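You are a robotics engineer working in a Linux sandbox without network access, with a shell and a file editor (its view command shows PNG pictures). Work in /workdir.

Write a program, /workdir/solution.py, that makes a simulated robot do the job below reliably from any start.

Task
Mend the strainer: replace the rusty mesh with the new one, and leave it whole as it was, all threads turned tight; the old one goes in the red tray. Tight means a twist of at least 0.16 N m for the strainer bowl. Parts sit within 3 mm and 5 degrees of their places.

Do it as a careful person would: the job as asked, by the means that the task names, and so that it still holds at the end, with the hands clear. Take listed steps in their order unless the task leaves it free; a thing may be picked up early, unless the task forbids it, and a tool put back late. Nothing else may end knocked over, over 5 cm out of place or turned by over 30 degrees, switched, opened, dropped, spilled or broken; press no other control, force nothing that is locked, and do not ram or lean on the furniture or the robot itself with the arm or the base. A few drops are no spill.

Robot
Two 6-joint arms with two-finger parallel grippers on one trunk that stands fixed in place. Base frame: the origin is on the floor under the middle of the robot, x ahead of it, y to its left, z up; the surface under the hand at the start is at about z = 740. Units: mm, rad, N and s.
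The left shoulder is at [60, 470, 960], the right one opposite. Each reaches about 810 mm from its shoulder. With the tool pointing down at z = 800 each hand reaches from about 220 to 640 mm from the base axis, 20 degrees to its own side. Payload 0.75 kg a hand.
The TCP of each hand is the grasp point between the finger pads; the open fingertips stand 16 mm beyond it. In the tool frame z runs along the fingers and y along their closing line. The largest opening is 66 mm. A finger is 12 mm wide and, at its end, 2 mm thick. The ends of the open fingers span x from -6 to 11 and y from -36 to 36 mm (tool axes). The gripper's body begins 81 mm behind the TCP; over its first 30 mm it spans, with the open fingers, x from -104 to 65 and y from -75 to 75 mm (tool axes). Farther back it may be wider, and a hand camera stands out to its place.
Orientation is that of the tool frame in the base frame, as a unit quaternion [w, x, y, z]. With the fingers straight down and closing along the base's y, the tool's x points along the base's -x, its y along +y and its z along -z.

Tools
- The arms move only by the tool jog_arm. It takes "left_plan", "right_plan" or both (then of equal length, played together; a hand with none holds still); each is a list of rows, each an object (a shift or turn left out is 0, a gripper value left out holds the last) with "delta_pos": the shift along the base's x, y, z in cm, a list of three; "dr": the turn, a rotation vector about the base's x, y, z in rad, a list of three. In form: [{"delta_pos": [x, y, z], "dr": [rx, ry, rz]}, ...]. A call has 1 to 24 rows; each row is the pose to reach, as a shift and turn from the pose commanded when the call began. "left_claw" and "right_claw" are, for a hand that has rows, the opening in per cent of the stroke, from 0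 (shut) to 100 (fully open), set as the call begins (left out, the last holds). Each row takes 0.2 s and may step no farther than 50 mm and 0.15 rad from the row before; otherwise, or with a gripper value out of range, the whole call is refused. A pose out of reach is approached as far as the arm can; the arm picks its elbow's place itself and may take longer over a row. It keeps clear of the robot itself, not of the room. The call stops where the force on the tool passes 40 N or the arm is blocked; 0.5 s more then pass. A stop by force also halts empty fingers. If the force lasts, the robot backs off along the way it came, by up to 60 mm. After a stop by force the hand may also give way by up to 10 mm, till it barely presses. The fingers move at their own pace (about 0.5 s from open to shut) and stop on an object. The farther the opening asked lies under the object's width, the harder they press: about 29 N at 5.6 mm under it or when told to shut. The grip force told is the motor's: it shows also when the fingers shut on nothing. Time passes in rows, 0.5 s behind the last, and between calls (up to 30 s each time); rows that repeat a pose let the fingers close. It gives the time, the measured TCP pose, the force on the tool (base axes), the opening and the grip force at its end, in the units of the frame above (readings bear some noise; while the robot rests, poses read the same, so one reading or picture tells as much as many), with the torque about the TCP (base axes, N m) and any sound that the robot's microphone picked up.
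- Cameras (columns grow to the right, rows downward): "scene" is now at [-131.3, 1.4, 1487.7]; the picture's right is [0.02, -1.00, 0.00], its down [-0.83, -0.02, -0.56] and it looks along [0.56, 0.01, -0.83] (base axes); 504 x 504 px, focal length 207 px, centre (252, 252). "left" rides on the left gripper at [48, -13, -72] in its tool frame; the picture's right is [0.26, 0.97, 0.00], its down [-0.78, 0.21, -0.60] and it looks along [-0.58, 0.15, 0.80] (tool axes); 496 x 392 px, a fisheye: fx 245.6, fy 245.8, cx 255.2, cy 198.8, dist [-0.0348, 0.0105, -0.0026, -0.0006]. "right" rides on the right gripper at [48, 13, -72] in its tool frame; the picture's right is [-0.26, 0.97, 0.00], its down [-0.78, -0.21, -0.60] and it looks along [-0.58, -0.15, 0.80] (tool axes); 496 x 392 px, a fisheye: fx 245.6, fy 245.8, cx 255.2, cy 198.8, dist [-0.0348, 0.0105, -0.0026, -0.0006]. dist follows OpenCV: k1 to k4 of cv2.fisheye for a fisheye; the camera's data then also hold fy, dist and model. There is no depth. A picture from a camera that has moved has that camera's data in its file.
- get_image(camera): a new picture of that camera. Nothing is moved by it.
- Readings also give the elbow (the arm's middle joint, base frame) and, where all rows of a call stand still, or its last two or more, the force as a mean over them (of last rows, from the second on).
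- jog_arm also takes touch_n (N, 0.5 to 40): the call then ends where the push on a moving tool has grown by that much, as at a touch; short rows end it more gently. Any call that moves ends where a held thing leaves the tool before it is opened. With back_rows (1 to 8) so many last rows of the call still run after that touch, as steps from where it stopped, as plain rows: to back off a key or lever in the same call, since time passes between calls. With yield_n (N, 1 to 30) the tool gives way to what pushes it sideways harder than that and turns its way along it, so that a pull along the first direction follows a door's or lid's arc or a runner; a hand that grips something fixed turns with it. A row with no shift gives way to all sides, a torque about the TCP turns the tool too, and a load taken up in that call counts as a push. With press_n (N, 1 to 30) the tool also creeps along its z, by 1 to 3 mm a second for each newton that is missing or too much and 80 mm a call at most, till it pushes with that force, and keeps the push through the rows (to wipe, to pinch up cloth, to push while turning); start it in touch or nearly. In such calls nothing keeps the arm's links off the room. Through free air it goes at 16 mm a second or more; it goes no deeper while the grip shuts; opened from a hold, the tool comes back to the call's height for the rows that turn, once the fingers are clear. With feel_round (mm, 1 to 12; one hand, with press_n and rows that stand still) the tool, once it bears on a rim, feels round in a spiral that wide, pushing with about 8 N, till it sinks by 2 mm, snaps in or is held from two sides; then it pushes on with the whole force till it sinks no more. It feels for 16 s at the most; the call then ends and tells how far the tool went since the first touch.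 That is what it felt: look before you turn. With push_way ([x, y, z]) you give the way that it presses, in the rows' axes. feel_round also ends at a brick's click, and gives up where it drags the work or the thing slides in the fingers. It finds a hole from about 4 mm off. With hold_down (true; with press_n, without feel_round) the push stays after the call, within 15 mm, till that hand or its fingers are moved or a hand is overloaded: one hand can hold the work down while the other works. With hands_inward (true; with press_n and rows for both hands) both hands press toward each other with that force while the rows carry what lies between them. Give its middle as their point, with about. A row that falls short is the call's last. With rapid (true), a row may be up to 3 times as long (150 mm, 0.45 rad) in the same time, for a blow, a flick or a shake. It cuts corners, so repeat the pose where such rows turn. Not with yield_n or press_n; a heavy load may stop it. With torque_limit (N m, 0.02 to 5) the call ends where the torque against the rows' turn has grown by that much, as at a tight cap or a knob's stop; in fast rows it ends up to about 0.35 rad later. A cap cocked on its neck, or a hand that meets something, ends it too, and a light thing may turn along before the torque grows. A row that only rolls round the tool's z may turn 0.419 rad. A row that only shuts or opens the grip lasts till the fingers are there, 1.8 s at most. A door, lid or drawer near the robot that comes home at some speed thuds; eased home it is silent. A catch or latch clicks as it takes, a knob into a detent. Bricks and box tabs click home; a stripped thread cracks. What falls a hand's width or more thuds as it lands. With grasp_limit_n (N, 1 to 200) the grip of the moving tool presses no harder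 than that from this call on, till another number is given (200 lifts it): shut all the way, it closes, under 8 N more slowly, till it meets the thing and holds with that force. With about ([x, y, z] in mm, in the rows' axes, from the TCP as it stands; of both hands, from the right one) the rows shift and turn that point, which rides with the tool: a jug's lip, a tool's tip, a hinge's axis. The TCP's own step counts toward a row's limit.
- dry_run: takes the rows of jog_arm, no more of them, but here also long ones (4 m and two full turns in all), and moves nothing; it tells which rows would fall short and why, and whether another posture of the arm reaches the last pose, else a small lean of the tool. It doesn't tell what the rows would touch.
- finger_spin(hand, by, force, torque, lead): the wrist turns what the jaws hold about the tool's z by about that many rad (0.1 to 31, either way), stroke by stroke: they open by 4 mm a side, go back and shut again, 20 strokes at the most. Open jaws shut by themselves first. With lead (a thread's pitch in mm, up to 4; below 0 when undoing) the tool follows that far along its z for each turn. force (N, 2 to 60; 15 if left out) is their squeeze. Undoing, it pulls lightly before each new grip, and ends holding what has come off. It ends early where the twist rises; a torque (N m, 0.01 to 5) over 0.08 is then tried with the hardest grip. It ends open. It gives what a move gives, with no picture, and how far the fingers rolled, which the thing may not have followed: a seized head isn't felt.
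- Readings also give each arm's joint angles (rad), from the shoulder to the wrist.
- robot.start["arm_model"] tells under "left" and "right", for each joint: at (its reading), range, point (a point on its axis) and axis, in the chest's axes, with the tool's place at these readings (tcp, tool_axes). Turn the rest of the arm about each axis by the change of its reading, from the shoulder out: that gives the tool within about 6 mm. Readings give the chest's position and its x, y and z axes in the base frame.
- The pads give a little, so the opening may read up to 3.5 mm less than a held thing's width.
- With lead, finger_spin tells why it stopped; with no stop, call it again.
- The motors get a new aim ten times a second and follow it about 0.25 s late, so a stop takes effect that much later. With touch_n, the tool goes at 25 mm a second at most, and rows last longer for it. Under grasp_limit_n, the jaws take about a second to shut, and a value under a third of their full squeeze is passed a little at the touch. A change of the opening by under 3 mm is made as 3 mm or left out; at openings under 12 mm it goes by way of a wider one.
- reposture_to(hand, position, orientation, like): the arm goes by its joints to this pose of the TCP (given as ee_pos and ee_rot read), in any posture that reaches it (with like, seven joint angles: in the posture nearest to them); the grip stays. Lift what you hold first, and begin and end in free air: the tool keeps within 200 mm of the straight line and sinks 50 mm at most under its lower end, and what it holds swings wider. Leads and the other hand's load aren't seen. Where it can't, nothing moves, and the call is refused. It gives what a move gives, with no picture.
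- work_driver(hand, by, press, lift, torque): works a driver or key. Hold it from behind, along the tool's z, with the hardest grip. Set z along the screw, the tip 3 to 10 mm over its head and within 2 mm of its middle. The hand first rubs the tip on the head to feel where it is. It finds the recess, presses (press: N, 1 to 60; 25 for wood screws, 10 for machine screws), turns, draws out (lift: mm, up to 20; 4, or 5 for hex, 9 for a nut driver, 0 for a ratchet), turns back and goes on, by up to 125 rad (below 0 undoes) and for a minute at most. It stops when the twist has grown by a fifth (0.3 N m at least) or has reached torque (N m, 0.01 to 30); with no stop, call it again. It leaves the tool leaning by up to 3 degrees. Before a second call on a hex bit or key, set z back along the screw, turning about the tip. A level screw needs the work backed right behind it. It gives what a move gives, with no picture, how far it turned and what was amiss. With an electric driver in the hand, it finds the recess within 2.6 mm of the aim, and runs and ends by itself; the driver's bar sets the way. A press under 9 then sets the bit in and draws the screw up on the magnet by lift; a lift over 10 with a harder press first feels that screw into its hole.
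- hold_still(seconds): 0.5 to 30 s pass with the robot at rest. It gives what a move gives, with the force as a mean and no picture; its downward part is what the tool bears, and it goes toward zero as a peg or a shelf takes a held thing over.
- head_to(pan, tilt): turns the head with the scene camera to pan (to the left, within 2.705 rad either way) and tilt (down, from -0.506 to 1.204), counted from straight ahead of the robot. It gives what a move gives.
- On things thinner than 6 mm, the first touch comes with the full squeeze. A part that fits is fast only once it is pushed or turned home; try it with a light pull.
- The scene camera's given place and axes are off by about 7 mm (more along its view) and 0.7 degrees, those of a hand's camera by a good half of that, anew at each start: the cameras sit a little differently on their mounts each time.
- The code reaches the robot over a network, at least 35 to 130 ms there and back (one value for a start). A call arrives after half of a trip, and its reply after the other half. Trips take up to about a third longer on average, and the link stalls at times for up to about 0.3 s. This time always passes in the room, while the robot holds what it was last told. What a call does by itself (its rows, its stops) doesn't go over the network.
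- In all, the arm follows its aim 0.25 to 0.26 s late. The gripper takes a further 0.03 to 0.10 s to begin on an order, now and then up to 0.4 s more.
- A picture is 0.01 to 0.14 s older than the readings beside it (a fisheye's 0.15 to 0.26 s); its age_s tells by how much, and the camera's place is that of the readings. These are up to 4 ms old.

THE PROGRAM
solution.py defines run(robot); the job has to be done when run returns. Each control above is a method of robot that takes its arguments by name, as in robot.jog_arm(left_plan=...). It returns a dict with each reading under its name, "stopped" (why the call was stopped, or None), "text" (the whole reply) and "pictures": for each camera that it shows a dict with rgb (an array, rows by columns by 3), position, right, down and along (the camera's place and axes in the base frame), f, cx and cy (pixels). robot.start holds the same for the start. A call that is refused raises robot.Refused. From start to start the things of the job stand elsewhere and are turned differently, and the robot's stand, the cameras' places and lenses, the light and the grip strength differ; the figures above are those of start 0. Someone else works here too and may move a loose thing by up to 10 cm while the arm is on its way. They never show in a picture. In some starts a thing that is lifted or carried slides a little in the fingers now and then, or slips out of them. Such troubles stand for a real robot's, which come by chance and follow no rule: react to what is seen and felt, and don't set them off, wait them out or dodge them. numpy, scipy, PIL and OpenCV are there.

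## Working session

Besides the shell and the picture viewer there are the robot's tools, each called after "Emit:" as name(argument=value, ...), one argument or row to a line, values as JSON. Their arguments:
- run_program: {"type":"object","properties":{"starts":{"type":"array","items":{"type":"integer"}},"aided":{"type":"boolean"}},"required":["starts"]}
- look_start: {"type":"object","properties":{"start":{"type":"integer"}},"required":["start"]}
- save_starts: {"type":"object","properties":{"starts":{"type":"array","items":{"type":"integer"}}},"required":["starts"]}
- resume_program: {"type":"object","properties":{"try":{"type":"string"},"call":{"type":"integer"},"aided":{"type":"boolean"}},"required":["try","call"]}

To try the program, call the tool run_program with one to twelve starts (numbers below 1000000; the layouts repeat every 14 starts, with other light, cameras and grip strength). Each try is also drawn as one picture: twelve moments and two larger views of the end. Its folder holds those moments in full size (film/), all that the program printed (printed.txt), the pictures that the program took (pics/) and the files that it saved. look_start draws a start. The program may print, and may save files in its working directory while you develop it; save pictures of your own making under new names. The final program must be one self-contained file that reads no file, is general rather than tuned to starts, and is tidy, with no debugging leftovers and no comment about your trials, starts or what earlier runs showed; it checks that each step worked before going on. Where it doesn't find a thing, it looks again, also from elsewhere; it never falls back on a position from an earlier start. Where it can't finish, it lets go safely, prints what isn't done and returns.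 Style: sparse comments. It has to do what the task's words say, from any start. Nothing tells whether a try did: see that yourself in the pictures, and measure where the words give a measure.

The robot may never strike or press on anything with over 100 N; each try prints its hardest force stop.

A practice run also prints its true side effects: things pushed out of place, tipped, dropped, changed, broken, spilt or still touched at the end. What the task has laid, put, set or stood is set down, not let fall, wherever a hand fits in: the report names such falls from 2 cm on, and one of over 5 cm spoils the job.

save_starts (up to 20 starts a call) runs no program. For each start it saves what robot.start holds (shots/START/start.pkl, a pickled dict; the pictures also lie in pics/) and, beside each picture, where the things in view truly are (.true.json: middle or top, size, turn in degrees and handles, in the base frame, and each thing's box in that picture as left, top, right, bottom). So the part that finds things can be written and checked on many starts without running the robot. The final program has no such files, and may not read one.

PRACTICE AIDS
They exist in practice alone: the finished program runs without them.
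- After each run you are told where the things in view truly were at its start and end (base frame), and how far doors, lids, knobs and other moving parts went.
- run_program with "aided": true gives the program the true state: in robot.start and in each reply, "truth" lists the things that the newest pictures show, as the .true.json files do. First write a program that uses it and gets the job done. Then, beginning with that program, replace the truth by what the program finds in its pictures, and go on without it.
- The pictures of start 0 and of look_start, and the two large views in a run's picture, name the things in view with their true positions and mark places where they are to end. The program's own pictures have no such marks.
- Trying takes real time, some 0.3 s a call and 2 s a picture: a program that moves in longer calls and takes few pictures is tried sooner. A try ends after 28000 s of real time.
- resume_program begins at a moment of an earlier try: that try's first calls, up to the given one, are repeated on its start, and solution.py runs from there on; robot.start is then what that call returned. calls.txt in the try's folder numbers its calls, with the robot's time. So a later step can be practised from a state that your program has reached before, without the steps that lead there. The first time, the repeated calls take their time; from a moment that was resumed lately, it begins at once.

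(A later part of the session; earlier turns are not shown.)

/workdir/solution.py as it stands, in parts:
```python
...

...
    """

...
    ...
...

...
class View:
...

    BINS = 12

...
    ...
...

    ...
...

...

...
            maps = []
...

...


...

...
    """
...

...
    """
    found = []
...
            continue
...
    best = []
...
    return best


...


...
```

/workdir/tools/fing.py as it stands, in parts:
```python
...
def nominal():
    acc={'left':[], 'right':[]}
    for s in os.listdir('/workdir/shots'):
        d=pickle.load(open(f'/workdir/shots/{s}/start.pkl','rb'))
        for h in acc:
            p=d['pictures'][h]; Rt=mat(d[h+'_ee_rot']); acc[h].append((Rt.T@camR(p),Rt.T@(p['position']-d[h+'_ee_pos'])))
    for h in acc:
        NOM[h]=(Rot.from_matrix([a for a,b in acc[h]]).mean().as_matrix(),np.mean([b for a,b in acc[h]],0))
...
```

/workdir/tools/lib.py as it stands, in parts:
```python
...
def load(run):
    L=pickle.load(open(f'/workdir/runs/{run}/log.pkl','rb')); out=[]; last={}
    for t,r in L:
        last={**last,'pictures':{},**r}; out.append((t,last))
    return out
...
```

View /tmp/m.png

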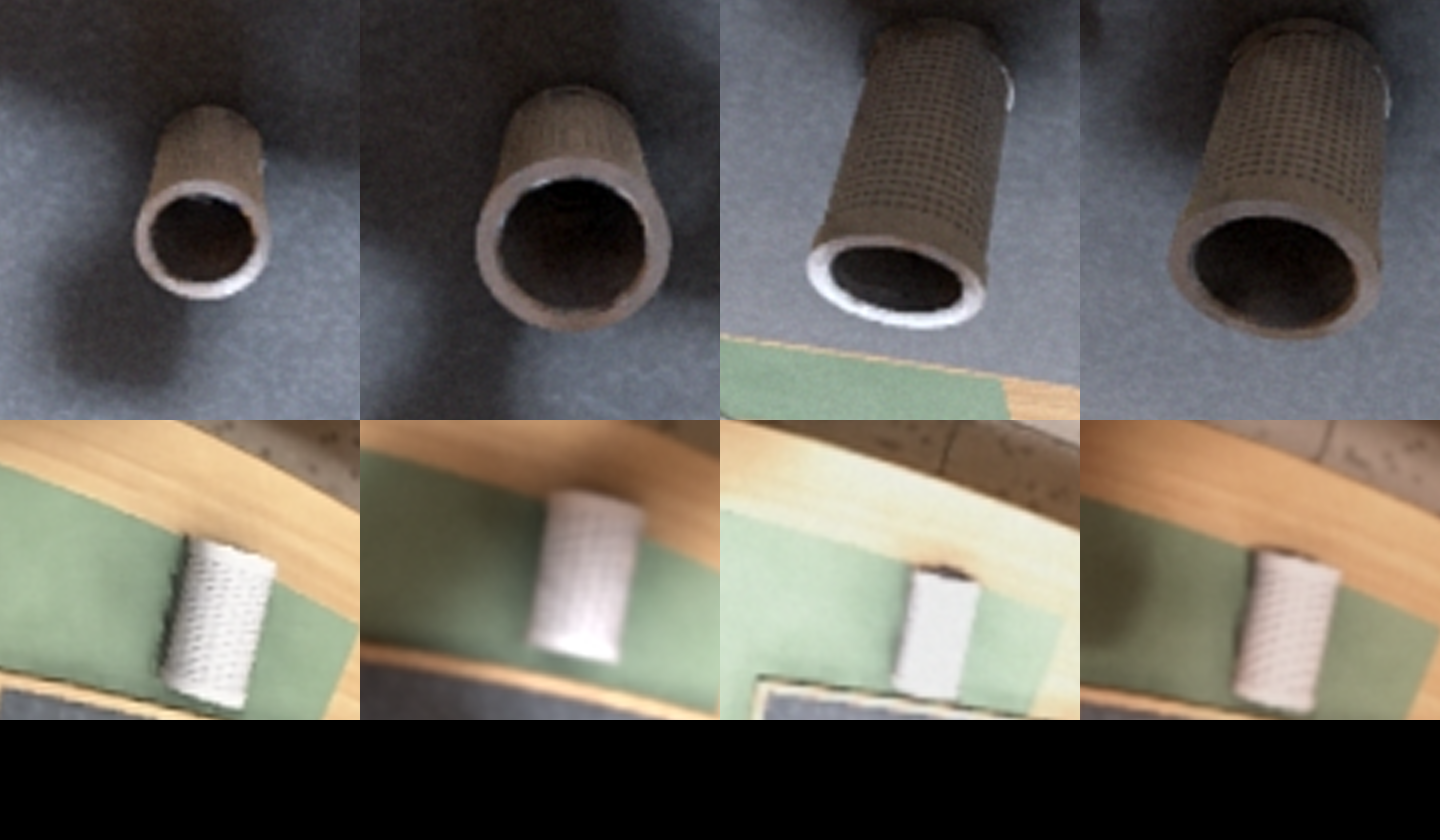

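```bash
cd /workdir; cat > src/10_geometry.py <<'E'
"""Mend the strainer: take it apart, swap the rusty mesh for the new one, rebuild it."""
import math

import cv2
import numpy as np
from scipy.spatial.transform import Rotation

X, Y, Z = np.eye(3)
TABLE = 740.0


class Trouble(Exception):
    """A step did not work."""


def turn(vector):
    return Rotation.from_rotvec(vector).as_matrix()


def turn_of(R):
    return Rotation.from_matrix(R).as_rotvec()


def unit(v):
    return v / (np.linalg.norm(v, axis=-1, keepdims=True) + 1e-12)


def heading(yaw):
    return np.array([math.cos(yaw), math.sin(yaw), 0.0])


def bearing(v):
    return math.atan2(v[1], v[0])


def wrap(angle, period=2 * math.pi):
    return (angle + period / 2) % period - period / 2


def between(a, b):
    """The least turn that takes direction a to direction b, as a rotation vector."""
    axis = np.cross(a, b)
    return unit(axis) * math.atan2(np.linalg.norm(axis), a @ b)


def pose(p=(0, 0, 0), R=np.eye(3)):
    T = np.eye(4)
    T[:3, :3], T[:3, 3] = R, p
    return T


def inverse(T):
    return pose(-T[:3, :3].T @ T[:3, 3], T[:3, :3].T)


def apply(T, points):
    return np.asarray(points, float) @ T[:3, :3].T + T[:3, 3]


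def shifted(T, step):
    return pose(step) @ T


def attitude(yaw, tilt=0.0):
    """Tool axes: fingers down, then swung outward by tilt toward the heading yaw."""
    return turn(yaw * Z) @ turn(-tilt * Y) @ np.diag([-1.0, 1.0, -1.0])


def flat(v):
    return math.hypot(v[0], v[1])
E
cat > src/20_vision.py <<'E'


# ---------------------------------------------------------------- shapes and edge fitting

class Shape:
    """Edges and solids of a thing about its z axis.

    rims: (r, z); walls: (r, z0, z1), opaque drums; glass: clear drums;
    rings: closed polygons; boxes: (low corner, high corner), which only hide edges.
    """

    def __init__(self, rims=(), walls=(), glass=(), rings=(), boxes=()):
        self.rims, self.walls, self.glass = list(rims), list(walls), list(glass)
        self.rings, self.boxes = list(rings), list(boxes)
        lines = [self.circle(r, z) for r, z in self.rims]
        lines += [self.line(a, b) for ring in self.rings
                  for a, b in zip(ring, np.roll(ring, 1, axis=0))]
        self.fixed = lines

    @staticmethod
    def circle(r, z):
        n = max(12, int(math.pi * r))
        a = np.arange(n) * 2 * math.pi / n
        return (np.c_[r * np.cos(a), r * np.sin(a), np.full(n, z)],
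                np.c_[-np.sin(a), np.cos(a), np.zeros(n)] * 2 * math.pi * r / n)

    @staticmethod
    def line(a, b):
        a, b = np.array(a, float), np.array(b, float)
        n = max(2, int(np.linalg.norm(b - a) / 3))
        return a + np.outer((np.arange(n) + 0.5) / n, b - a), np.tile((b - a) / n, (n, 1))

    def carrying(self, other, height=0.0):
        up = height * Z
        return Shape(self.rims + [(r, z + height) for r, z in other.rims],
                     self.walls + [(r, a + height, b + height) for r, a, b in other.walls],
                     self.glass + [(r, a + height, b + height) for r, a, b in other.glass],
                     self.rings + [ring + up for ring in other.rings],
                     self.boxes + [(lo + up, hi + up) for lo, hi in other.boxes])

    def edges(self, eye):
        """Edge points that show from eye, and the step along the edge at each."""
        lines = list(self.fixed)
        for r, z0, z1 in self.walls + self.glass:
            if flat(eye) > r * 1.05:
                for side in (-1, 1):
                    foot = r * heading(bearing(eye) + side * math.acos(r / flat(eye)))
                    lines.append(self.line(foot + z0 * Z, foot + z1 * Z))
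        points, steps = (np.concatenate(part) for part in zip(*lines))
        seen = ~self.hides(eye, points, -0.3)
        return points[seen], steps[seen]

    def hides(self, eye, points, margin):
        d = points - eye
        d = np.where(np.abs(d) < 1e-9, 1e-9, d)
        hidden = np.zeros(len(points), bool)
        a, b = (d[:, :2] ** 2).sum(1), d[:, :2] @ eye[:2]
        for r, z0, z1 in self.walls:
            disc = b * b - a * (eye[:2] @ eye[:2] - (r + margin) ** 2)
            root = np.sqrt(np.maximum(disc, 0))
            u, v = (z0 - margin - eye[2]) / d[:, 2], (z1 + margin - eye[2]) / d[:, 2]
            enter = np.maximum(np.maximum((-b - root) / a, np.minimum(u, v)), 0)
            leave = np.minimum(np.minimum((-b + root) / a, np.maximum(u, v)), 1)
            hidden |= (disc > 0) & (leave > enter)
        for lo, hi in self.boxes:
            u, v = (lo - margin - eye) / d, (hi + margin - eye) / d
            enter = np.maximum(np.minimum(u, v).max(1), 0)
            hidden |= np.minimum(np.maximum(u, v).min(1), 1) > enter
        return hidden


class View:
    """A picture with its camera's pose."""

    BINS = 12

    def __init__(self, picture, T=None):
        self.lens = picture
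        self.rgb = cv2.GaussianBlur(np.asarray(picture["rgb"], np.float32), (0, 0), 0.7)
        self.size = np.array(self.rgb.shape[1::-1])
        self.T = self.given(picture) if T is None else T
        self.open = np.ones(self.rgb.shape[:2], np.uint8)
        if "dist" in picture:
            v, u = np.indices(self.open.shape)
            self.open[np.hypot(u - picture["cx"], v - picture["cy"]) > 1.02 * picture["f"]] = 0
        self.open[:3] = self.open[-3:] = self.open[:, :3] = self.open[:, -3:] = 0
        self._response = None

    @staticmethod
    def given(picture):
        u, _, v = np.linalg.svd(np.array([picture[k] for k in ("right", "down", "along")]).T)
        return pose(picture["position"], u @ v)

    @property
    def eye(self):
        return self.T[:3, 3]

    def stretch(self, angle):
        k, a2 = self.lens["dist"], angle * angle
        return 1 + a2 * (k[0] + a2 * (k[1] + a2 * (k[2] + a2 * k[3])))

    def project(self, points):
        q = (points - self.eye) @ self.T[:3, :3]
        if "dist" in self.lens:
            r = np.hypot(q[..., 0], q[..., 1]) + 1e-9
            angle = np.minimum(np.arctan2(r, q[..., 2]), 1.6)
            scale = angle * self.stretch(angle) / r
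        else:
            scale = 1 / np.maximum(q[..., 2], 1e-3)
        lens = self.lens
        return (q[..., :2] * scale[..., None] * [lens["f"], lens.get("fy", lens["f"])]
                + [lens["cx"], lens["cy"]])

    def ray(self, uv):
        lens = self.lens
        xy = (np.asarray(uv, float) - [lens["cx"], lens["cy"]]) / [lens["f"], lens.get("fy", lens["f"])]
        r = np.linalg.norm(xy, axis=-1, keepdims=True) + 1e-9
        angle = np.arctan(r)
        if "dist" in lens:
            for _ in range(8):
                angle = r / self.stretch(angle)
        return np.concatenate([np.sin(angle) * xy / r, np.cos(angle)], -1) @ self.T[:3, :3].T

    def on_level(self, uv, z):
        d = self.ray(uv)
        return self.eye + d * (z - self.eye[2]) / np.minimum(d[..., 2:], -1e-3)

    def pixel(self, uv):
        q = np.clip(np.rint(uv), 0, self.size - 1).astype(int)
        return q[..., 1], q[..., 0]

    def shows(self, uv):
        return self.open[self.pixel(uv)] > 0

    def colour(self, uv):
        uv = np.asarray(uv, np.float32)
        return cv2.remap(self.rgb, uv[..., 0], uv[..., 1], cv2.INTER_LINEAR,
                         borderMode=cv2.BORDER_REPLICATE)

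    def outline(self, shape, T, blockers=()):
        """Model points of the visible edges, their pixels, normals and weights."""
        points, steps = shape.edges(apply(inverse(T), self.eye))
        world = apply(T, points)
        uv = self.project(world)
        along = (self.project(apply(T, points + 0.05 * steps)) - uv) / 0.05
        seen = self.shows(uv)
        for other, at in blockers:
            back = inverse(at)
            seen &= ~other.hides(apply(back, self.eye), apply(back, world), 1.0)
        weight = np.minimum(np.linalg.norm(along, axis=1) / 4, 1.5)
        return points[seen], uv[seen], (unit(along)[:, ::-1] * [-1, 1])[seen], weight[seen]

    def crossings(self, uv, normal, span, keep=4):
        """The clearest edges across each normal: their offsets and strengths (0 to 1)."""
        s = np.arange(-span - 1.5, span + 1.6, 0.5)
        across = uv[:, None] + s[None, :, None] * normal[:, None]
        tangent = (normal[:, ::-1] * [-1, 1])[:, None]
        profile = sum(self.colour(across + k * tangent) for k in (-1.5, 0, 1.5)) / 3
        slope = np.linalg.norm(profile[:, 2:] - profile[:, :-2], axis=2)
        a, b, c = slope[:, :-2], slope[:, 1:-1], slope[:, 2:]
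        floor = 2.5 + 0.03 * profile[:, 2:-2].mean(2)
        strength = np.where((b > a) & (b >= c), b ** 3 / (b ** 3 + floor ** 3), 0)
        offset = s[2:-2] + np.clip(0.25 * (a - c) / np.minimum(a - 2 * b + c, -1e-6), -0.5, 0.5)
        best = np.argsort(-strength, axis=1)[:, :keep]
        return np.take_along_axis(offset, best, 1), np.take_along_axis(strength, best, 1)

    def response(self):
        """For each edge direction, a smooth map of how well the picture shows such an edge."""
        if self._response is None:
            gx, gy = (cv2.Sobel(self.rgb, cv2.CV_32F, dx, 1 - dx) / 8 for dx in (1, 0))
            xx, xy, yy = (cv2.GaussianBlur((a * b).sum(2), (0, 0), 0.8)
                          for a, b in ((gx, gx), (gx, gy), (gy, gy)))
            energy = xx + yy
            norm = energy + 0.5 * cv2.GaussianBlur(energy, (0, 0), 3) + (2.5 + 0.03 * self.rgb.mean(2)) ** 2
            maps = []
            for k in range(self.BINS):
                c, s = math.cos(k * 2 * math.pi / self.BINS), math.sin(k * 2 * math.pi / self.BINS)
                aligned = np.maximum(((xx - yy) * c + 2 * xy * s) / (energy + 1e-6), 0)
                maps.append(cv2.GaussianBlur(aligned ** 2 * energy / norm * self.open, (0, 0), 1.0))
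            self._response = np.array(maps)
        return self._response

    def slide(self, uv, normal, weight, shifts):
        """Edge support for an outline at each of several pixel shifts."""
        bins = np.rint(np.arctan2(normal[:, 1], normal[:, 0]) * self.BINS / math.pi).astype(int)
        rows, cols = self.pixel(uv[None] + shifts[:, None])
        return self.response()[bins % self.BINS, rows, cols] @ weight / (weight.sum() + 5)


class Fit:
    def __init__(self, T, score, length):
        self.T, self.score, self.length = T, score, length

    @property
    def p(self):
        return self.T[:3, 3]

    @property
    def axis(self):
        return self.T[:3, 2]


def refine(view, shape, T, spread, prior=None, blockers=(), blur=3.0):
    """Draw a shape's pose onto the picture's edges.

    spread: how far the pose may stray from the prior, as three turns about the
    shape's own axes and three shifts along the world's.
    """
    prior = T if prior is None else prior
    stiff = 1 / np.asarray(spread, float) ** 2
    score = length = 0.0
    for sigma in [s for s in (5.0, 3.0, 2.0, 1.3, 0.9, 0.7) if s <= blur]:
        points, uv, normal, weight = view.outline(shape, T, blockers)
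        if len(points) < 8:
            return Fit(T, 0.0, 0.0)
        offset, strength = view.crossings(uv, normal, math.ceil(3 * sigma))
        world = apply(T, points)
        moves = [np.cross(T[:3, k], world - T[:3, 3]) for k in range(3)] + list(np.eye(3))
        J = np.stack([((view.project(world + 1e-3 * m) - uv) * normal).sum(1) / 1e-3 for m in moves], 1)
        strayed = np.r_[turn_of(prior[:3, :3].T @ T[:3, :3]), T[:3, 3] - prior[:3, 3]]
        step = np.zeros(6)
        for _ in range(4):
            like = strength * np.exp(-0.5 * ((offset - (J @ step)[:, None]) / sigma) ** 2)
            share = like / (like.sum(1, keepdims=True) + 0.25) * weight[:, None] / (1 + sigma) ** 2
            step = np.linalg.solve(J.T @ (J * share.sum(1)[:, None]) + np.diag(stiff),
                                   J.T @ (share * offset).sum(1) - stiff * strayed)
        T = pose(T[:3, 3] + step[3:], T[:3, :3] @ turn(step[:3]))
        near = strength * np.exp(-0.5 * (offset - (J @ step)[:, None]) ** 2)
        length = weight.sum()
        score = near.max(1) @ weight / (length + 5)
    return Fit(T, score, length)


def pixel_grid(radius, step):
    a = np.arange(-(radius // step), radius // step + 1) * step
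    grid = np.stack(np.meshgrid(a, a), -1).reshape(-1, 2)
    return grid[np.hypot(*grid.T) <= radius]


def sweep(view, shape, guesses, radius, height, blockers=(), keep=4):
    """The likeliest poses within radius (mm, level) of the guesses, by sliding their outlines.

    height: the point of the shape's axis that the shift is reckoned for.
    """
    found = []
    for T in guesses:
        _, uv, normal, weight = view.outline(shape, T, blockers)
        if len(uv) < 8:
            continue
        anchor = apply(T, height * Z)
        scale = view.lens["f"] / np.linalg.norm(anchor - view.eye)
        shifts = pixel_grid(radius * scale + 2, 2 if radius * scale > 12 else 1)
        thin = slice(None, None, 1 + len(uv) // 160)
        support = view.slide(uv[thin], normal[thin], weight[thin], shifts)
        for _ in range(min(keep, 3)):
            k = support.argmax()
            moved = view.on_level(view.project(anchor) + shifts[k], anchor[2]) - anchor
            found.append((support[k], shifted(T, moved)))
            support = np.where(np.hypot(*(shifts - shifts[k]).T) < 5, -1, support)
    found.sort(key=lambda f: -f[0])
    best = []
    for _, T in found:
        if len(best) < keep and all(np.linalg.norm(T[:3, 3] - B[:3, 3]) > 3
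                                    or np.abs(T[:3, :3] - B[:3, :3]).max() > 0.12 for B in best):
            best.append(T)
    return best


# ---------------------------------------------------------------- the fingers in the picture

def finger_corners(width, side):
    """Tool-frame corners of a finger's outline: root, the tip's two ends, the back."""
    corners = np.array([[-23.35, 5.68, -45], [-2.06, 0, 16], [8.17, 0.14, 16], [13.02, 12.57, -10]])
    return (corners + [0, width / 2, 0]) * [1, side, 1]


def mask_fingers(view, tool, width):
    for side in (-1, 1):
        root, low, high, back = finger_corners(width, side)
        chain = [low + 1.6 * (root - low), low, high, high + 2.6 * (back - high),
                 np.array([10, side * (width / 2 + 70), -70]), low + 1.6 * (root - low)]
        border = np.concatenate([np.linspace(a, b, 8) for a, b in zip(chain, chain[1:])])
        polygon = [np.rint(view.project(apply(tool, border))).astype(np.int32)]
        cv2.fillPoly(view.open, polygon, 0)
        cv2.polylines(view.open, polygon, True, 0, 4)


def find_mount(pictures, nominal, width):
    """The camera's true pose in the tool frame, from the outline of the fingers."""
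    points, steps = [], []
    for side in (-1, 1):
        root, low, high, back = finger_corners(width, side)
        for a, b, start, end, n in ((high, low, 0.2, 0.8, 8), (low, root, 0.04, 1, 24), (back, high, 0, 0.95, 16)):
            points.append(a + np.outer(np.linspace(start, end, n), b - a))
            steps.append(np.tile(side * unit(b - a), (n, 1)))
    points, steps = np.concatenate(points), np.concatenate(steps)
    view = View(pictures[0], nominal)
    view.rgb = np.mean([View(p).rgb.max(2) for p in pictures], 0)

    def outline():
        uv = view.project(points)
        return uv, unit(view.project(points + 0.1 * steps) - uv)[:, ::-1] * [-1, 1]

    normal = outline()[1]
    a = np.arange(-12, 12.1, 1.5)
    grid = np.stack(np.meshgrid(a, a, a), -1).reshape(-1, 3)
    uv = view.project(points[None] - grid[:, None])
    contrast = np.log((view.colour(uv + 3 * normal) + 10) / (view.colour(uv - 3 * normal) + 10))
    view.T = shifted(nominal, grid[np.clip(contrast, -0.6, 0.6).mean(1).argmax()])
    stiff = 0.5 / np.array([0.005] * 3 + [4.0] * 3) ** 2
    for span in (8, 6, 4, 3, 2, 2):
        uv, normal = outline()
        s = np.arange(-span - 0.5, span + 0.6, 0.5)
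        profile = view.colour(uv[:, None] + s[None, :, None] * normal[:, None])
        rise = np.maximum(profile[:, 2:] - profile[:, :-2], 0)
        peak = (rise / (profile[:, :-2] + 10)).argmax(1)
        rise = rise ** 3 * (np.abs(np.arange(rise.shape[1]) - peak[:, None]) <= 4) + 1e-9
        offset = rise @ s[1:-1] / rise.sum(1)
        moves = [np.cross(points - view.eye, axis) for axis in np.eye(3)] + list(-np.eye(3))
        J = np.stack([((view.project(points + 1e-3 * m) - uv) * normal).sum(1) / 1e-3 for m in moves], 1)
        w = (rise.max(1) > 500) / (1 + (offset / (0.3 * span)) ** 2)
        strayed = np.r_[turn_of(view.T[:3, :3] @ nominal[:3, :3].T), view.eye - nominal[:3, 3]]
        step = np.linalg.solve(J.T @ (J * w[:, None]) + np.diag(stiff), J.T @ (w * offset) - stiff * strayed)
        view.T = pose(view.eye + step[3:], turn(step[:3]) @ view.T[:3, :3])
    return view.T, w.mean()
E
cat > src/40_arm.py <<'E'


# ---------------------------------------------------------------- the arms

class Link:
    """The robot, with its newest readings."""

    def __init__(self, robot):
        self.robot, self.readings = robot, dict(robot.start)

    def call(self, name, **arguments):
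        reply = getattr(self.robot, name)(**arguments)
        self.readings.update(reply)
        return reply

    def picture(self, camera):
        return self.call("get_image", camera=camera)["pictures"][camera]


class Arm:
    """One arm, moved in joint terms so that the play in its joints can be led."""

    JOINTS = [0, 1, 3, 4, 5, 6]
    PLAY = np.array([2.3, 10.8, 6.6, 2.5, 2.7, 1.6]) * 1e-3
    SAG = 4.4e-5
    STROKE = 66.0

    def __init__(self, link, side):
        self.link, self.side = link, side
        start = link.readings
        model = start["arm_model"][side]
        chest = np.array(start["chest position"], float)
        self.home = np.array(model["at"])[self.JOINTS]
        self.limits = np.array(model["range"])[self.JOINTS]
        self.pivots = np.array(model["point"])[self.JOINTS] + chest
        self.axes = unit(np.array(model["axis"], float)[self.JOINTS])
        u, _, v = np.linalg.svd(np.array(model["tool_axes"]).T)
        self.home_tool = pose(np.array(model["tcp"]) + chest, u @ v)
        self.shoulder = self.pivots[1]
        self.hand_length = np.linalg.norm(self.home_tool[:3, 3] - self.pivots[4])
        self.span = (np.linalg.norm(self.pivots[2] - self.pivots[1])
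                     + np.linalg.norm(self.pivots[4] - self.pivots[2]))
        self.bias = np.zeros(6)
        self.lead = np.zeros(6)
        self.q = self.home
        self.read()
        self.nominal_mount = inverse(self.reading()) @ View.given(start["pictures"][side])
        self.mount = self.nominal_mount

    def forward(self, q):
        T, axes, pivots = np.eye(4), [], []
        for axis, pivot, R in zip(self.axes, self.pivots, turn(self.axes * (q - self.home)[:, None])):
            axes.append(T[:3, :3] @ axis)
            pivots.append(apply(T, pivot))
            T = T @ pose(pivot - R @ pivot, R)
        T = T @ self.home_tool
        return T, np.r_[np.cross(axes, T[:3, 3] - np.array(pivots)).T, np.array(axes).T]

    def solve(self, goal, q):
        """Joint angles near q for a tool pose, or None."""
        scale = np.array([1, 1, 1, 200, 200, 200.0])
        for _ in range(30):
            T, J = self.forward(q)
            miss = np.r_[goal[:3, 3] - T[:3, 3], turn_of(goal[:3, :3] @ T[:3, :3].T)] * scale
            if np.abs(miss).max() < 0.02:
                return q
            J = J * scale[:, None]
            step = np.linalg.solve(J.T @ J + 4 * np.eye(6), J.T @ miss)
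            q = q + step / max(1, np.abs(step).max() / 0.4)
        return None

    def reading(self):
        w, x, y, z = self.link.readings[self.side + "_ee_rot"]
        return pose(self.link.readings[self.side + "_ee_pos"], Rotation.from_quat([x, y, z, w]).as_matrix())

    def read(self):
        coarse = np.array(self.link.readings[self.side + "_joint angles"])[self.JOINTS]
        fine = self.solve(self.reading(), coarse)
        self.q = coarse if fine is None else fine

    @property
    def tool(self):
        return self.forward(self.q + self.bias)[0]

    @property
    def width(self):
        return self.link.readings[self.side + "_grip_width"]

    def outward(self, p):
        return bearing(p - self.shoulder)

    def slack(self, T):
        """How much farther the wrist could be from the shoulder."""
        return self.span - np.linalg.norm(T[:3, 3] - self.hand_length * T[:3, 2] - self.shoulder)

    def route(self, goals, step=30.0, start=None):
        """Joint readings along straight lines through the goals, or None if out of reach."""
        q = (self.q if start is None else start) + self.bias
        T, path = self.forward(q)[0], []
        for goal in goals:
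            shift, twist = goal[:3, 3] - T[:3, 3], turn_of(goal[:3, :3] @ T[:3, :3].T)
            n = max(1, math.ceil(np.linalg.norm(shift) / step), math.ceil(np.linalg.norm(twist) / 0.1))
            for k in range(1, n + 1):
                q = self.solve(pose(T[:3, 3] + shift * k / n, turn(twist * k / n) @ T[:3, :3]), q)
                if q is None or np.any(q - self.bias < self.limits[:, 0]) or np.any(q - self.bias > self.limits[:, 1]):
                    return None
                path.append(q - self.bias)
            T = goal
        return path

    def command(self, q, lead):
        """The pose to ask for so that the joints rest at q."""
        sag = self.SAG * self.forward(q)[1][2, 1]
        return self.forward(q + lead + np.array([0, sag, 0, 0, 0, 0]))[0]

    def follow(self, path, settle=False, **options):
        """Run through joint readings; each joint is led by its play in the way it has to go."""
        q, lead = self.q, self.lead
        asked = [self.command(q, lead)]
        for goal in path:
            way = np.clip((goal - q) / 2e-4, -1, 1)
            new = lead + np.abs(way) * (np.sign(way) * self.PLAY - lead)
            if len(asked) == 1 and np.abs(new - lead).max() > 0.006 and len(path) > 1:
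                asked.append(self.command(q, new))
            q, lead = goal, new
            asked.append(self.command(q, lead))
        if settle:
            asked += [asked[-1]] * 2
            lead = np.zeros(6)
            asked.append(self.command(q, lead))
        rows = [asked[0]]
        for T in asked[1:]:
            last = rows[-1]
            shift, twist = T[:3, 3] - last[:3, 3], turn_of(T[:3, :3] @ last[:3, :3].T)
            n = max(1, math.ceil(np.linalg.norm(shift) / 48), math.ceil(np.linalg.norm(twist) / 0.14))
            rows += [pose(last[:3, 3] + shift * k / n, turn(twist * k / n) @ last[:3, :3]) for k in range(1, n + 1)]
        for first in range(0, len(rows) - 1, 24):
            base = rows[first]
            plan = [{"delta_pos": ((T[:3, 3] - base[:3, 3]) / 10).tolist(),
                     "dr": turn_of(T[:3, :3] @ base[:3, :3].T).tolist()} for T in rows[first + 1:first + 25]]
            reply = self.link.call("jog_arm", **{self.side + "_plan": plan}, **options)
            self.read()
            if reply["stopped"]:
                self.lead = np.zeros(6)
                return reply["stopped"]
        self.lead = lead
        return None

    def move(self, *goals, step=30.0, **options):
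        path = self.route(goals, step)
        if path is None:
            raise Trouble(f"the {self.side} arm cannot reach {np.round(goals[-1][:3, 3])}")
        return self.follow(path, **options)

    def miss(self, goal, point=(0, 0, 0)):
        return apply(goal, point) - apply(self.tool, point)

    def settle_at(self, goal, within=0.6, point=(0, 0, 0), tries=4, step=12.0):
        """Move until a point of the tool frame rests where the goal has it."""
        for _ in range(tries):
            askew = np.linalg.norm(turn_of(goal[:3, :3] @ self.tool[:3, :3].T))
            if np.linalg.norm(self.miss(goal, point)) <= within and askew < 0.012:
                break
            if self.move(goal, step=step):
                break

    def grip(self, width, force=200, rows=2):
        claw = float(np.clip(100 * width / self.STROKE, 0, 100))
        self.link.call("jog_arm", **{self.side + "_plan": [{}] * rows, self.side + "_claw": claw},
                       grasp_limit_n=force)
        self.read()
        return self.width

    def look(self):
        view = View(self.link.picture(self.side), self.tool @ self.mount)
        view.q = self.q
        mask_fingers(view, self.tool, self.width)
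        return view
E
cat > src/dev_proxy.py <<'E'


# ======== dev only ========
import pickle, time
class Proxy:
    def __init__(s, robot):
        s._r = robot; s.start = robot.start; s.Refused = robot.Refused; s.log = [('start', robot.start)]; s.truth = {}
        s._note(robot.start)
    def _note(s, r):
        for t in r.get('truth') or []: s.truth[t['name']] = t
    def __getattr__(s, name):
        f = getattr(s._r, name)
        def g(**kw):
            r = f(**kw); s._note(r); r['_call'] = (name, kw); s.log.append((name, r)); return r
        return g
    def save(s):
        import cv2
        out = []
        for n, r in s.log:
            r = dict(r); r['pictures'] = {k: {**p, 'rgb': cv2.imencode('.png', np.asarray(p['rgb']))[1]} for k, p in (r.get('pictures') or {}).items()}
            out.append((n, r))
        pickle.dump(out, open('log.pkl', 'wb'))
    def at(s, name): return np.array(s.truth[name]['centre'])
E
cat > src/exp4.py <<'E'
def run(robot):
    robot = Proxy(robot)
    try: body(robot)
    finally: robot.save()

def body(robot):
    link = Link(robot); L, R = Arm(link, 'left'), Arm(link, 'right')
    c = robot.at('strainer cover'); top = np.array([c[0], c[1], 914.])
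    park = {L: pose([300, 330, 1020], attitude(-.5)), R: pose([300, -330, 1020], attitude(.5))}
    L.move(park[L])
    for A, views in ((R, [(0, 0, 50, 50), (0, .3, 30, 30), (0, .55, 50, 30), (0, .1, 110, 20), (.9, 0, 60, 50), (.9, .35, 60, 45), (0, .3, 60, 100), (-.9, .35, 60, 45), (-.9, 0, 60, 50), (0, 0, 50, 50), (0, -.25, 150, 40), (0, .1, 130, -60), (0, .1, 220, 40)]),
                     (L, [(0, .4, 130, 40), (0, .1, 190, 40), (.7, .2, 170, 40), (-.7, .2, 170, 40), (0, .1, 260, -40)])):
        y0 = A.outward(top); errs = []
        for dy, t, back, up in views:
            G = pose(top - back * heading(y0 + dy) + up * Z, attitude(y0 + dy, t))
            while A.slack(G) < 12: G = shifted(G, -5 * heading(y0))
            try: A.move(G)
            except Trouble as e: print(e); continue
            e = [np.linalg.norm(A.miss(G))]
            for k in range(2):
                A.move(G); e.append(np.linalg.norm(A.miss(G)))
            errs.append('/'.join('%.1f' % x for x in e))
            A.look()
        print(A.side, ' '.join(errs))
        A.move(shifted(A.tool, 60 * Z), park[A])
    link.picture('scene')
E
cat > build.sh <<'E'
#!/bin/sh
# usage: build.sh [dev files...]
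cd /workdir; cat src/[0-9][0-9]_*.py > solution.py
if [ $# -gt 0 ]; then cat src/dev_proxy.py >> solution.py; for f in "$@"; do cat src/$f.py >> solution.py; done; fi
python3 -m py_compile solution.py
E
chmod +x build.sh; ./build.sh exp4; python3 - <<'E'
import sys,pickle,time; sys.path.insert(0,'/workdir')
from solution import *
class Rb: pass
for s in (0,4,9,17):
    r=Rb(); r.start=pickle.load(open(f'/workdir/shots/{s}/start.pkl','rb')); l=Link(r)
    for h in ('left','right'):
        A=Arm(l,h); t=time.time(); M,qual=find_mount([r.start['pictures'][h]],A.nominal_mount,66); t=time.time()-t
        print(s,h,(M[:3,3]-A.nominal_mount[:3,3]).round(2),round(qual,2),round(t,2),A.span,A.hand_length)
t=time.time(); print(len(A.route([pose([400,-100,950],attitude(.8,.3))])),time.time()-t)
E
```

```text
0 left [-4.26 -0.58  1.68] 0.89 0.1 605.8176826136397 199.7340732073523
0 right [ 0.24  1.38 -4.64] 0.84 0.05 605.8599330450904 199.71622367749703
4 left [-1.07 -0.3  -4.97] 0.91 0.05 605.8683780943213 199.7291666232051
4 right [ 6.29  6.45 -6.13] 0.96 0.05 605.8994063255707 199.72293308481107
9 left [-0.8   4.89 -2.09] 0.88 0.05 605.8324482568424 199.8266748960208
9 right [-3.51 -4.44  6.94] 0.78 0.05 605.9171100164385 199.73016797669783
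17 left [-0.12  3.85  2.36] 0.89 0.05 605.8606109336533 199.82374733749722
17 right [ 3.67  1.58 -5.31] 0.93 0.05 605.8924942118771 199.7253614341454
9 0.003853321075439453
```

Emit:
run_program(
  starts=[1,7,10,18],
  aided=true,
)

```text
start 1: the program ran to its end; ended at 75 s after 76 calls; force stops 0; side effects: none; picture: runs/007_start1/film.png
truly, at the start (base frame, mm): strainer head middle [497.0, -147.0, 799.0], turned -165.0 degrees; new mesh middle [519.0, 122.0, 774.0], turned 180.0 degrees; strainer cover middle [497.0, -147.0, 856.0], turned -165.0 degrees; scrap top [419.0, -397.0, 744.0], turned -71.0 degrees; red tray middle [419.0, -397.0, 755.0], turned -71.0 degrees; strainer board middle [500.0, 189.0, 744.0], turned -89.0 degrees
truly, at the end (base frame, mm): strainer head middle [497.0, -147.0, 799.0], turned -165.0 degrees; new mesh middle [519.0, 122.0, 774.0], turned 180.0 degrees; strainer cover middle [497.0, -147.0, 856.0], turned -165.0 degrees; scrap top [419.0, -397.0, 744.0], turned -71.0 degrees; red tray middle [419.0, -397.0, 755.0], turned -71.0 degrees; strainer board middle [500.0, 189.0, 744.0], turned -89.0 degrees
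right 2.1/1.2/2.0 1.1/0.4/1.8 1.4/0.7/1.9 1.2/1.1/1.0 1.4/0.7/0.8 3.5/1.4/1.2 3.0/0.7/1.3 1.2/1.2/0.7 1.5/0.7/3.2 1.4/0.5/0.8 1.4/1.8/0.3 2.2/1.7/0.9 1.4/2.2/1.0
left 2.7/1.3/1.3 5.3/2.1/1.6 2.4/1.5/4.4 6.5/7.2/1.2 1.9/2.4/0.9

start 7: the program ran to its end; ended at 81 s after 76 calls; force stops 0; side effects: none; picture: runs/007_start7/film.png
truly, at the start (base frame, mm): strainer head middle [493.0, -66.0, 799.0], turned -149.0 degrees; new mesh middle [424.0, 264.0, 774.0], turned -14.0 degrees; strainer cover middle [493.0, -66.0, 856.0], turned -149.0 degrees; scrap top [384.0, -363.0, 744.0], turned -111.0 degrees; strainer board middle [476.0, 253.0, 744.0], turned -75.0 degrees; red tray middle [384.0, -363.0, 755.0], turned -111.0 degrees
truly, at the end (base frame, mm): strainer head middle [493.0, -66.0, 799.0], turned -149.0 degrees; new mesh middle [424.0, 264.0, 774.0], turned -14.0 degrees; strainer cover middle [493.0, -66.0, 856.0], turned -149.0 degrees; scrap top [384.0, -363.0, 744.0], turned -111.0 degrees; red tray middle [384.0, -363.0, 755.0], turned -111.0 degrees; strainer board middle [476.0, 253.0, 744.0], turned -75.0 degrees; purple towel middle [611.0, 518.0, 768.0], its own corners [[577.0, 557.0, 775.0], [549.0, 487.0, 803.0], [700.0, 462.0, 786.0], [702.0, 582.0, 757.0]], 19% lying open; green linen box middle [610.0, 520.0, 775.0], turned -90.0 degrees
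right 2.0/1.8/1.3 2.2/1.4/1.9 5.0/0.9/1.1 1.8/2.1/0.6 1.0/1.9/5.9 3.5/2.9/2.7 2.2/0.8/1.9 1.4/1.9/0.5 3.1/3.1/7.2 0.8/1.5/1.2 1.4/1.4/1.5 2.7/1.2/0.2 2.3/1.3/0.7
left 0.6/2.8/3.1 0.9/1.6/1.7 1.7/1.1/1.0 2.1/6.9/4.4 1.7/2.2/1.7

start 10: the program ran to its end; ended at 74 s after 76 calls; force stops 0; side effects: none; picture: runs/007_start10/film.png
truly, at the start (base frame, mm): strainer head middle [370.0, -13.0, 799.0], turned -114.0 degrees; new mesh middle [373.0, 277.0, 774.0], turned 6.0 degrees; strainer cover middle [370.0, -13.0, 856.0], turned -114.0 degrees; scrap top [419.0, -372.0, 744.0], turned -61.0 degrees; red tray middle [419.0, -372.0, 755.0], turned -61.0 degrees; strainer board middle [396.0, 234.0, 744.0], turned -101.0 degrees
truly, at the end (base frame, mm): strainer head middle [370.0, -13.0, 799.0], turned -114.0 degrees; new mesh middle [373.0, 277.0, 774.0], turned 6.0 degrees; strainer cover middle [370.0, -13.0, 856.0], turned -114.0 degrees; scrap top [419.0, -372.0, 744.0], turned -61.0 degrees; red tray middle [419.0, -372.0, 755.0], turned -61.0 degrees; strainer board middle [396.0, 234.0, 744.0], turned -101.0 degrees; purple towel middle [611.0, 518.0, 768.0], its own corners [[577.0, 557.0, 775.0], [549.0, 487.0, 803.0], [700.0, 462.0, 786.0], [702.0, 582.0, 757.0]], 19% lying open; green linen box middle [610.0, 520.0, 775.0], turned -90.0 degrees
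right 1.0/1.3/4.9 2.5/0.6/3.3 2.1/1.1/1.8 0.8/0.2/1.3 2.1/2.4/3.0 2.8/2.8/4.7 2.0/0.6/1.3 2.0/1.7/2.4 3.0/1.4/2.3 2.3/0.9/1.5 1.7/2.5/1.8 2.0/1.4/2.2 1.6/1.3/0.1
left 2.8/0.9/1.2 0.5/1.1/0.8 0.8/1.2/1.7 0.6/0.4/0.4 1.5/1.4/1.0

start 18: the program ran to its end; ended at 80 s after 76 calls; force stops 0; side effects: none; picture: runs/007_start18/film.png
truly, at the start (base frame, mm): strainer head middle [382.0, -98.0, 799.0], turned -92.0 degrees; new mesh middle [252.0, 197.0, 774.0], turned 95.0 degrees; strainer cover middle [382.0, -98.0, 856.0], turned -92.0 degrees; scrap top [266.0, -345.0, 744.0], turned -82.0 degrees; strainer board middle [290.0, 231.0, 744.0], turned -72.0 degrees; leaflet middle [648.0, 69.0, 873.0], turned -109.0 degrees; red tray middle [266.0, -345.0, 755.0], turned -82.0 degrees
truly, at the end (base frame, mm): strainer head middle [382.0, -98.0, 799.0], turned -92.0 degrees; new mesh middle [252.0, 197.0, 774.0], turned 95.0 degrees; strainer cover middle [382.0, -98.0, 856.0], turned -92.0 degrees; scrap top [266.0, -345.0, 744.0], turned -82.0 degrees; red tray middle [266.0, -345.0, 755.0], turned -82.0 degrees; strainer board middle [290.0, 231.0, 744.0], turned -72.0 degrees; purple towel middle [511.0, 519.0, 768.0], its own corners [[477.0, 558.0, 775.0], [449.0, 487.0, 803.0], [600.0, 463.0, 786.0], [602.0, 583.0, 757.0]], 19% lying open; green linen box middle [510.0, 520.0, 775.0], turned -90.0 degrees
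right 1.2/0.8/2.5 2.6/1.3/1.5 1.7/0.5/0.2 1.2/1.2/1.0 1.8/0.6/0.6 1.1/1.2/0.6 0.4/1.1/0.5 1.7/0.9/0.2 1.1/1.4/1.7 2.1/0.9/1.4 1.6/0.8/1.2 2.1/0.9/1.6 2.0/1.3/1.3
left 2.3/1.6/2.3 2.6/1.1/1.3 3.1/1.8/3.9 3.5/2.3/1.6 1.2/0.9/1.1
```

```bash
cd /workdir && ls && cat build.sh && ls src tools runs
```

```text
__pycache__
build.sh
pics
runs
shots
solution.py
src
start0
tools
#!/bin/sh
# usage: build.sh [dev files...]
cd /workdir; cat src/[0-9][0-9]_*.py > solution.py
if [ $# -gt 0 ]; then cat src/dev_proxy.py >> solution.py; for f in "$@"; do cat src/$f.py >> solution.py; done; fi
python3 -m py_compile solution.py
runs:
002_start12
004_start0
005_start0
006_start0
006_start6
007_start1
007_start10
007_start18
007_start7

src:
10_geometry.py
20_vision.py
40_arm.py
dev_base.py
dev_proxy.py
exp1.py
exp2.py
exp3.py
exp4.py

tools:
fing.py
fit0.py
kin.py
lib.py
mont.py
```

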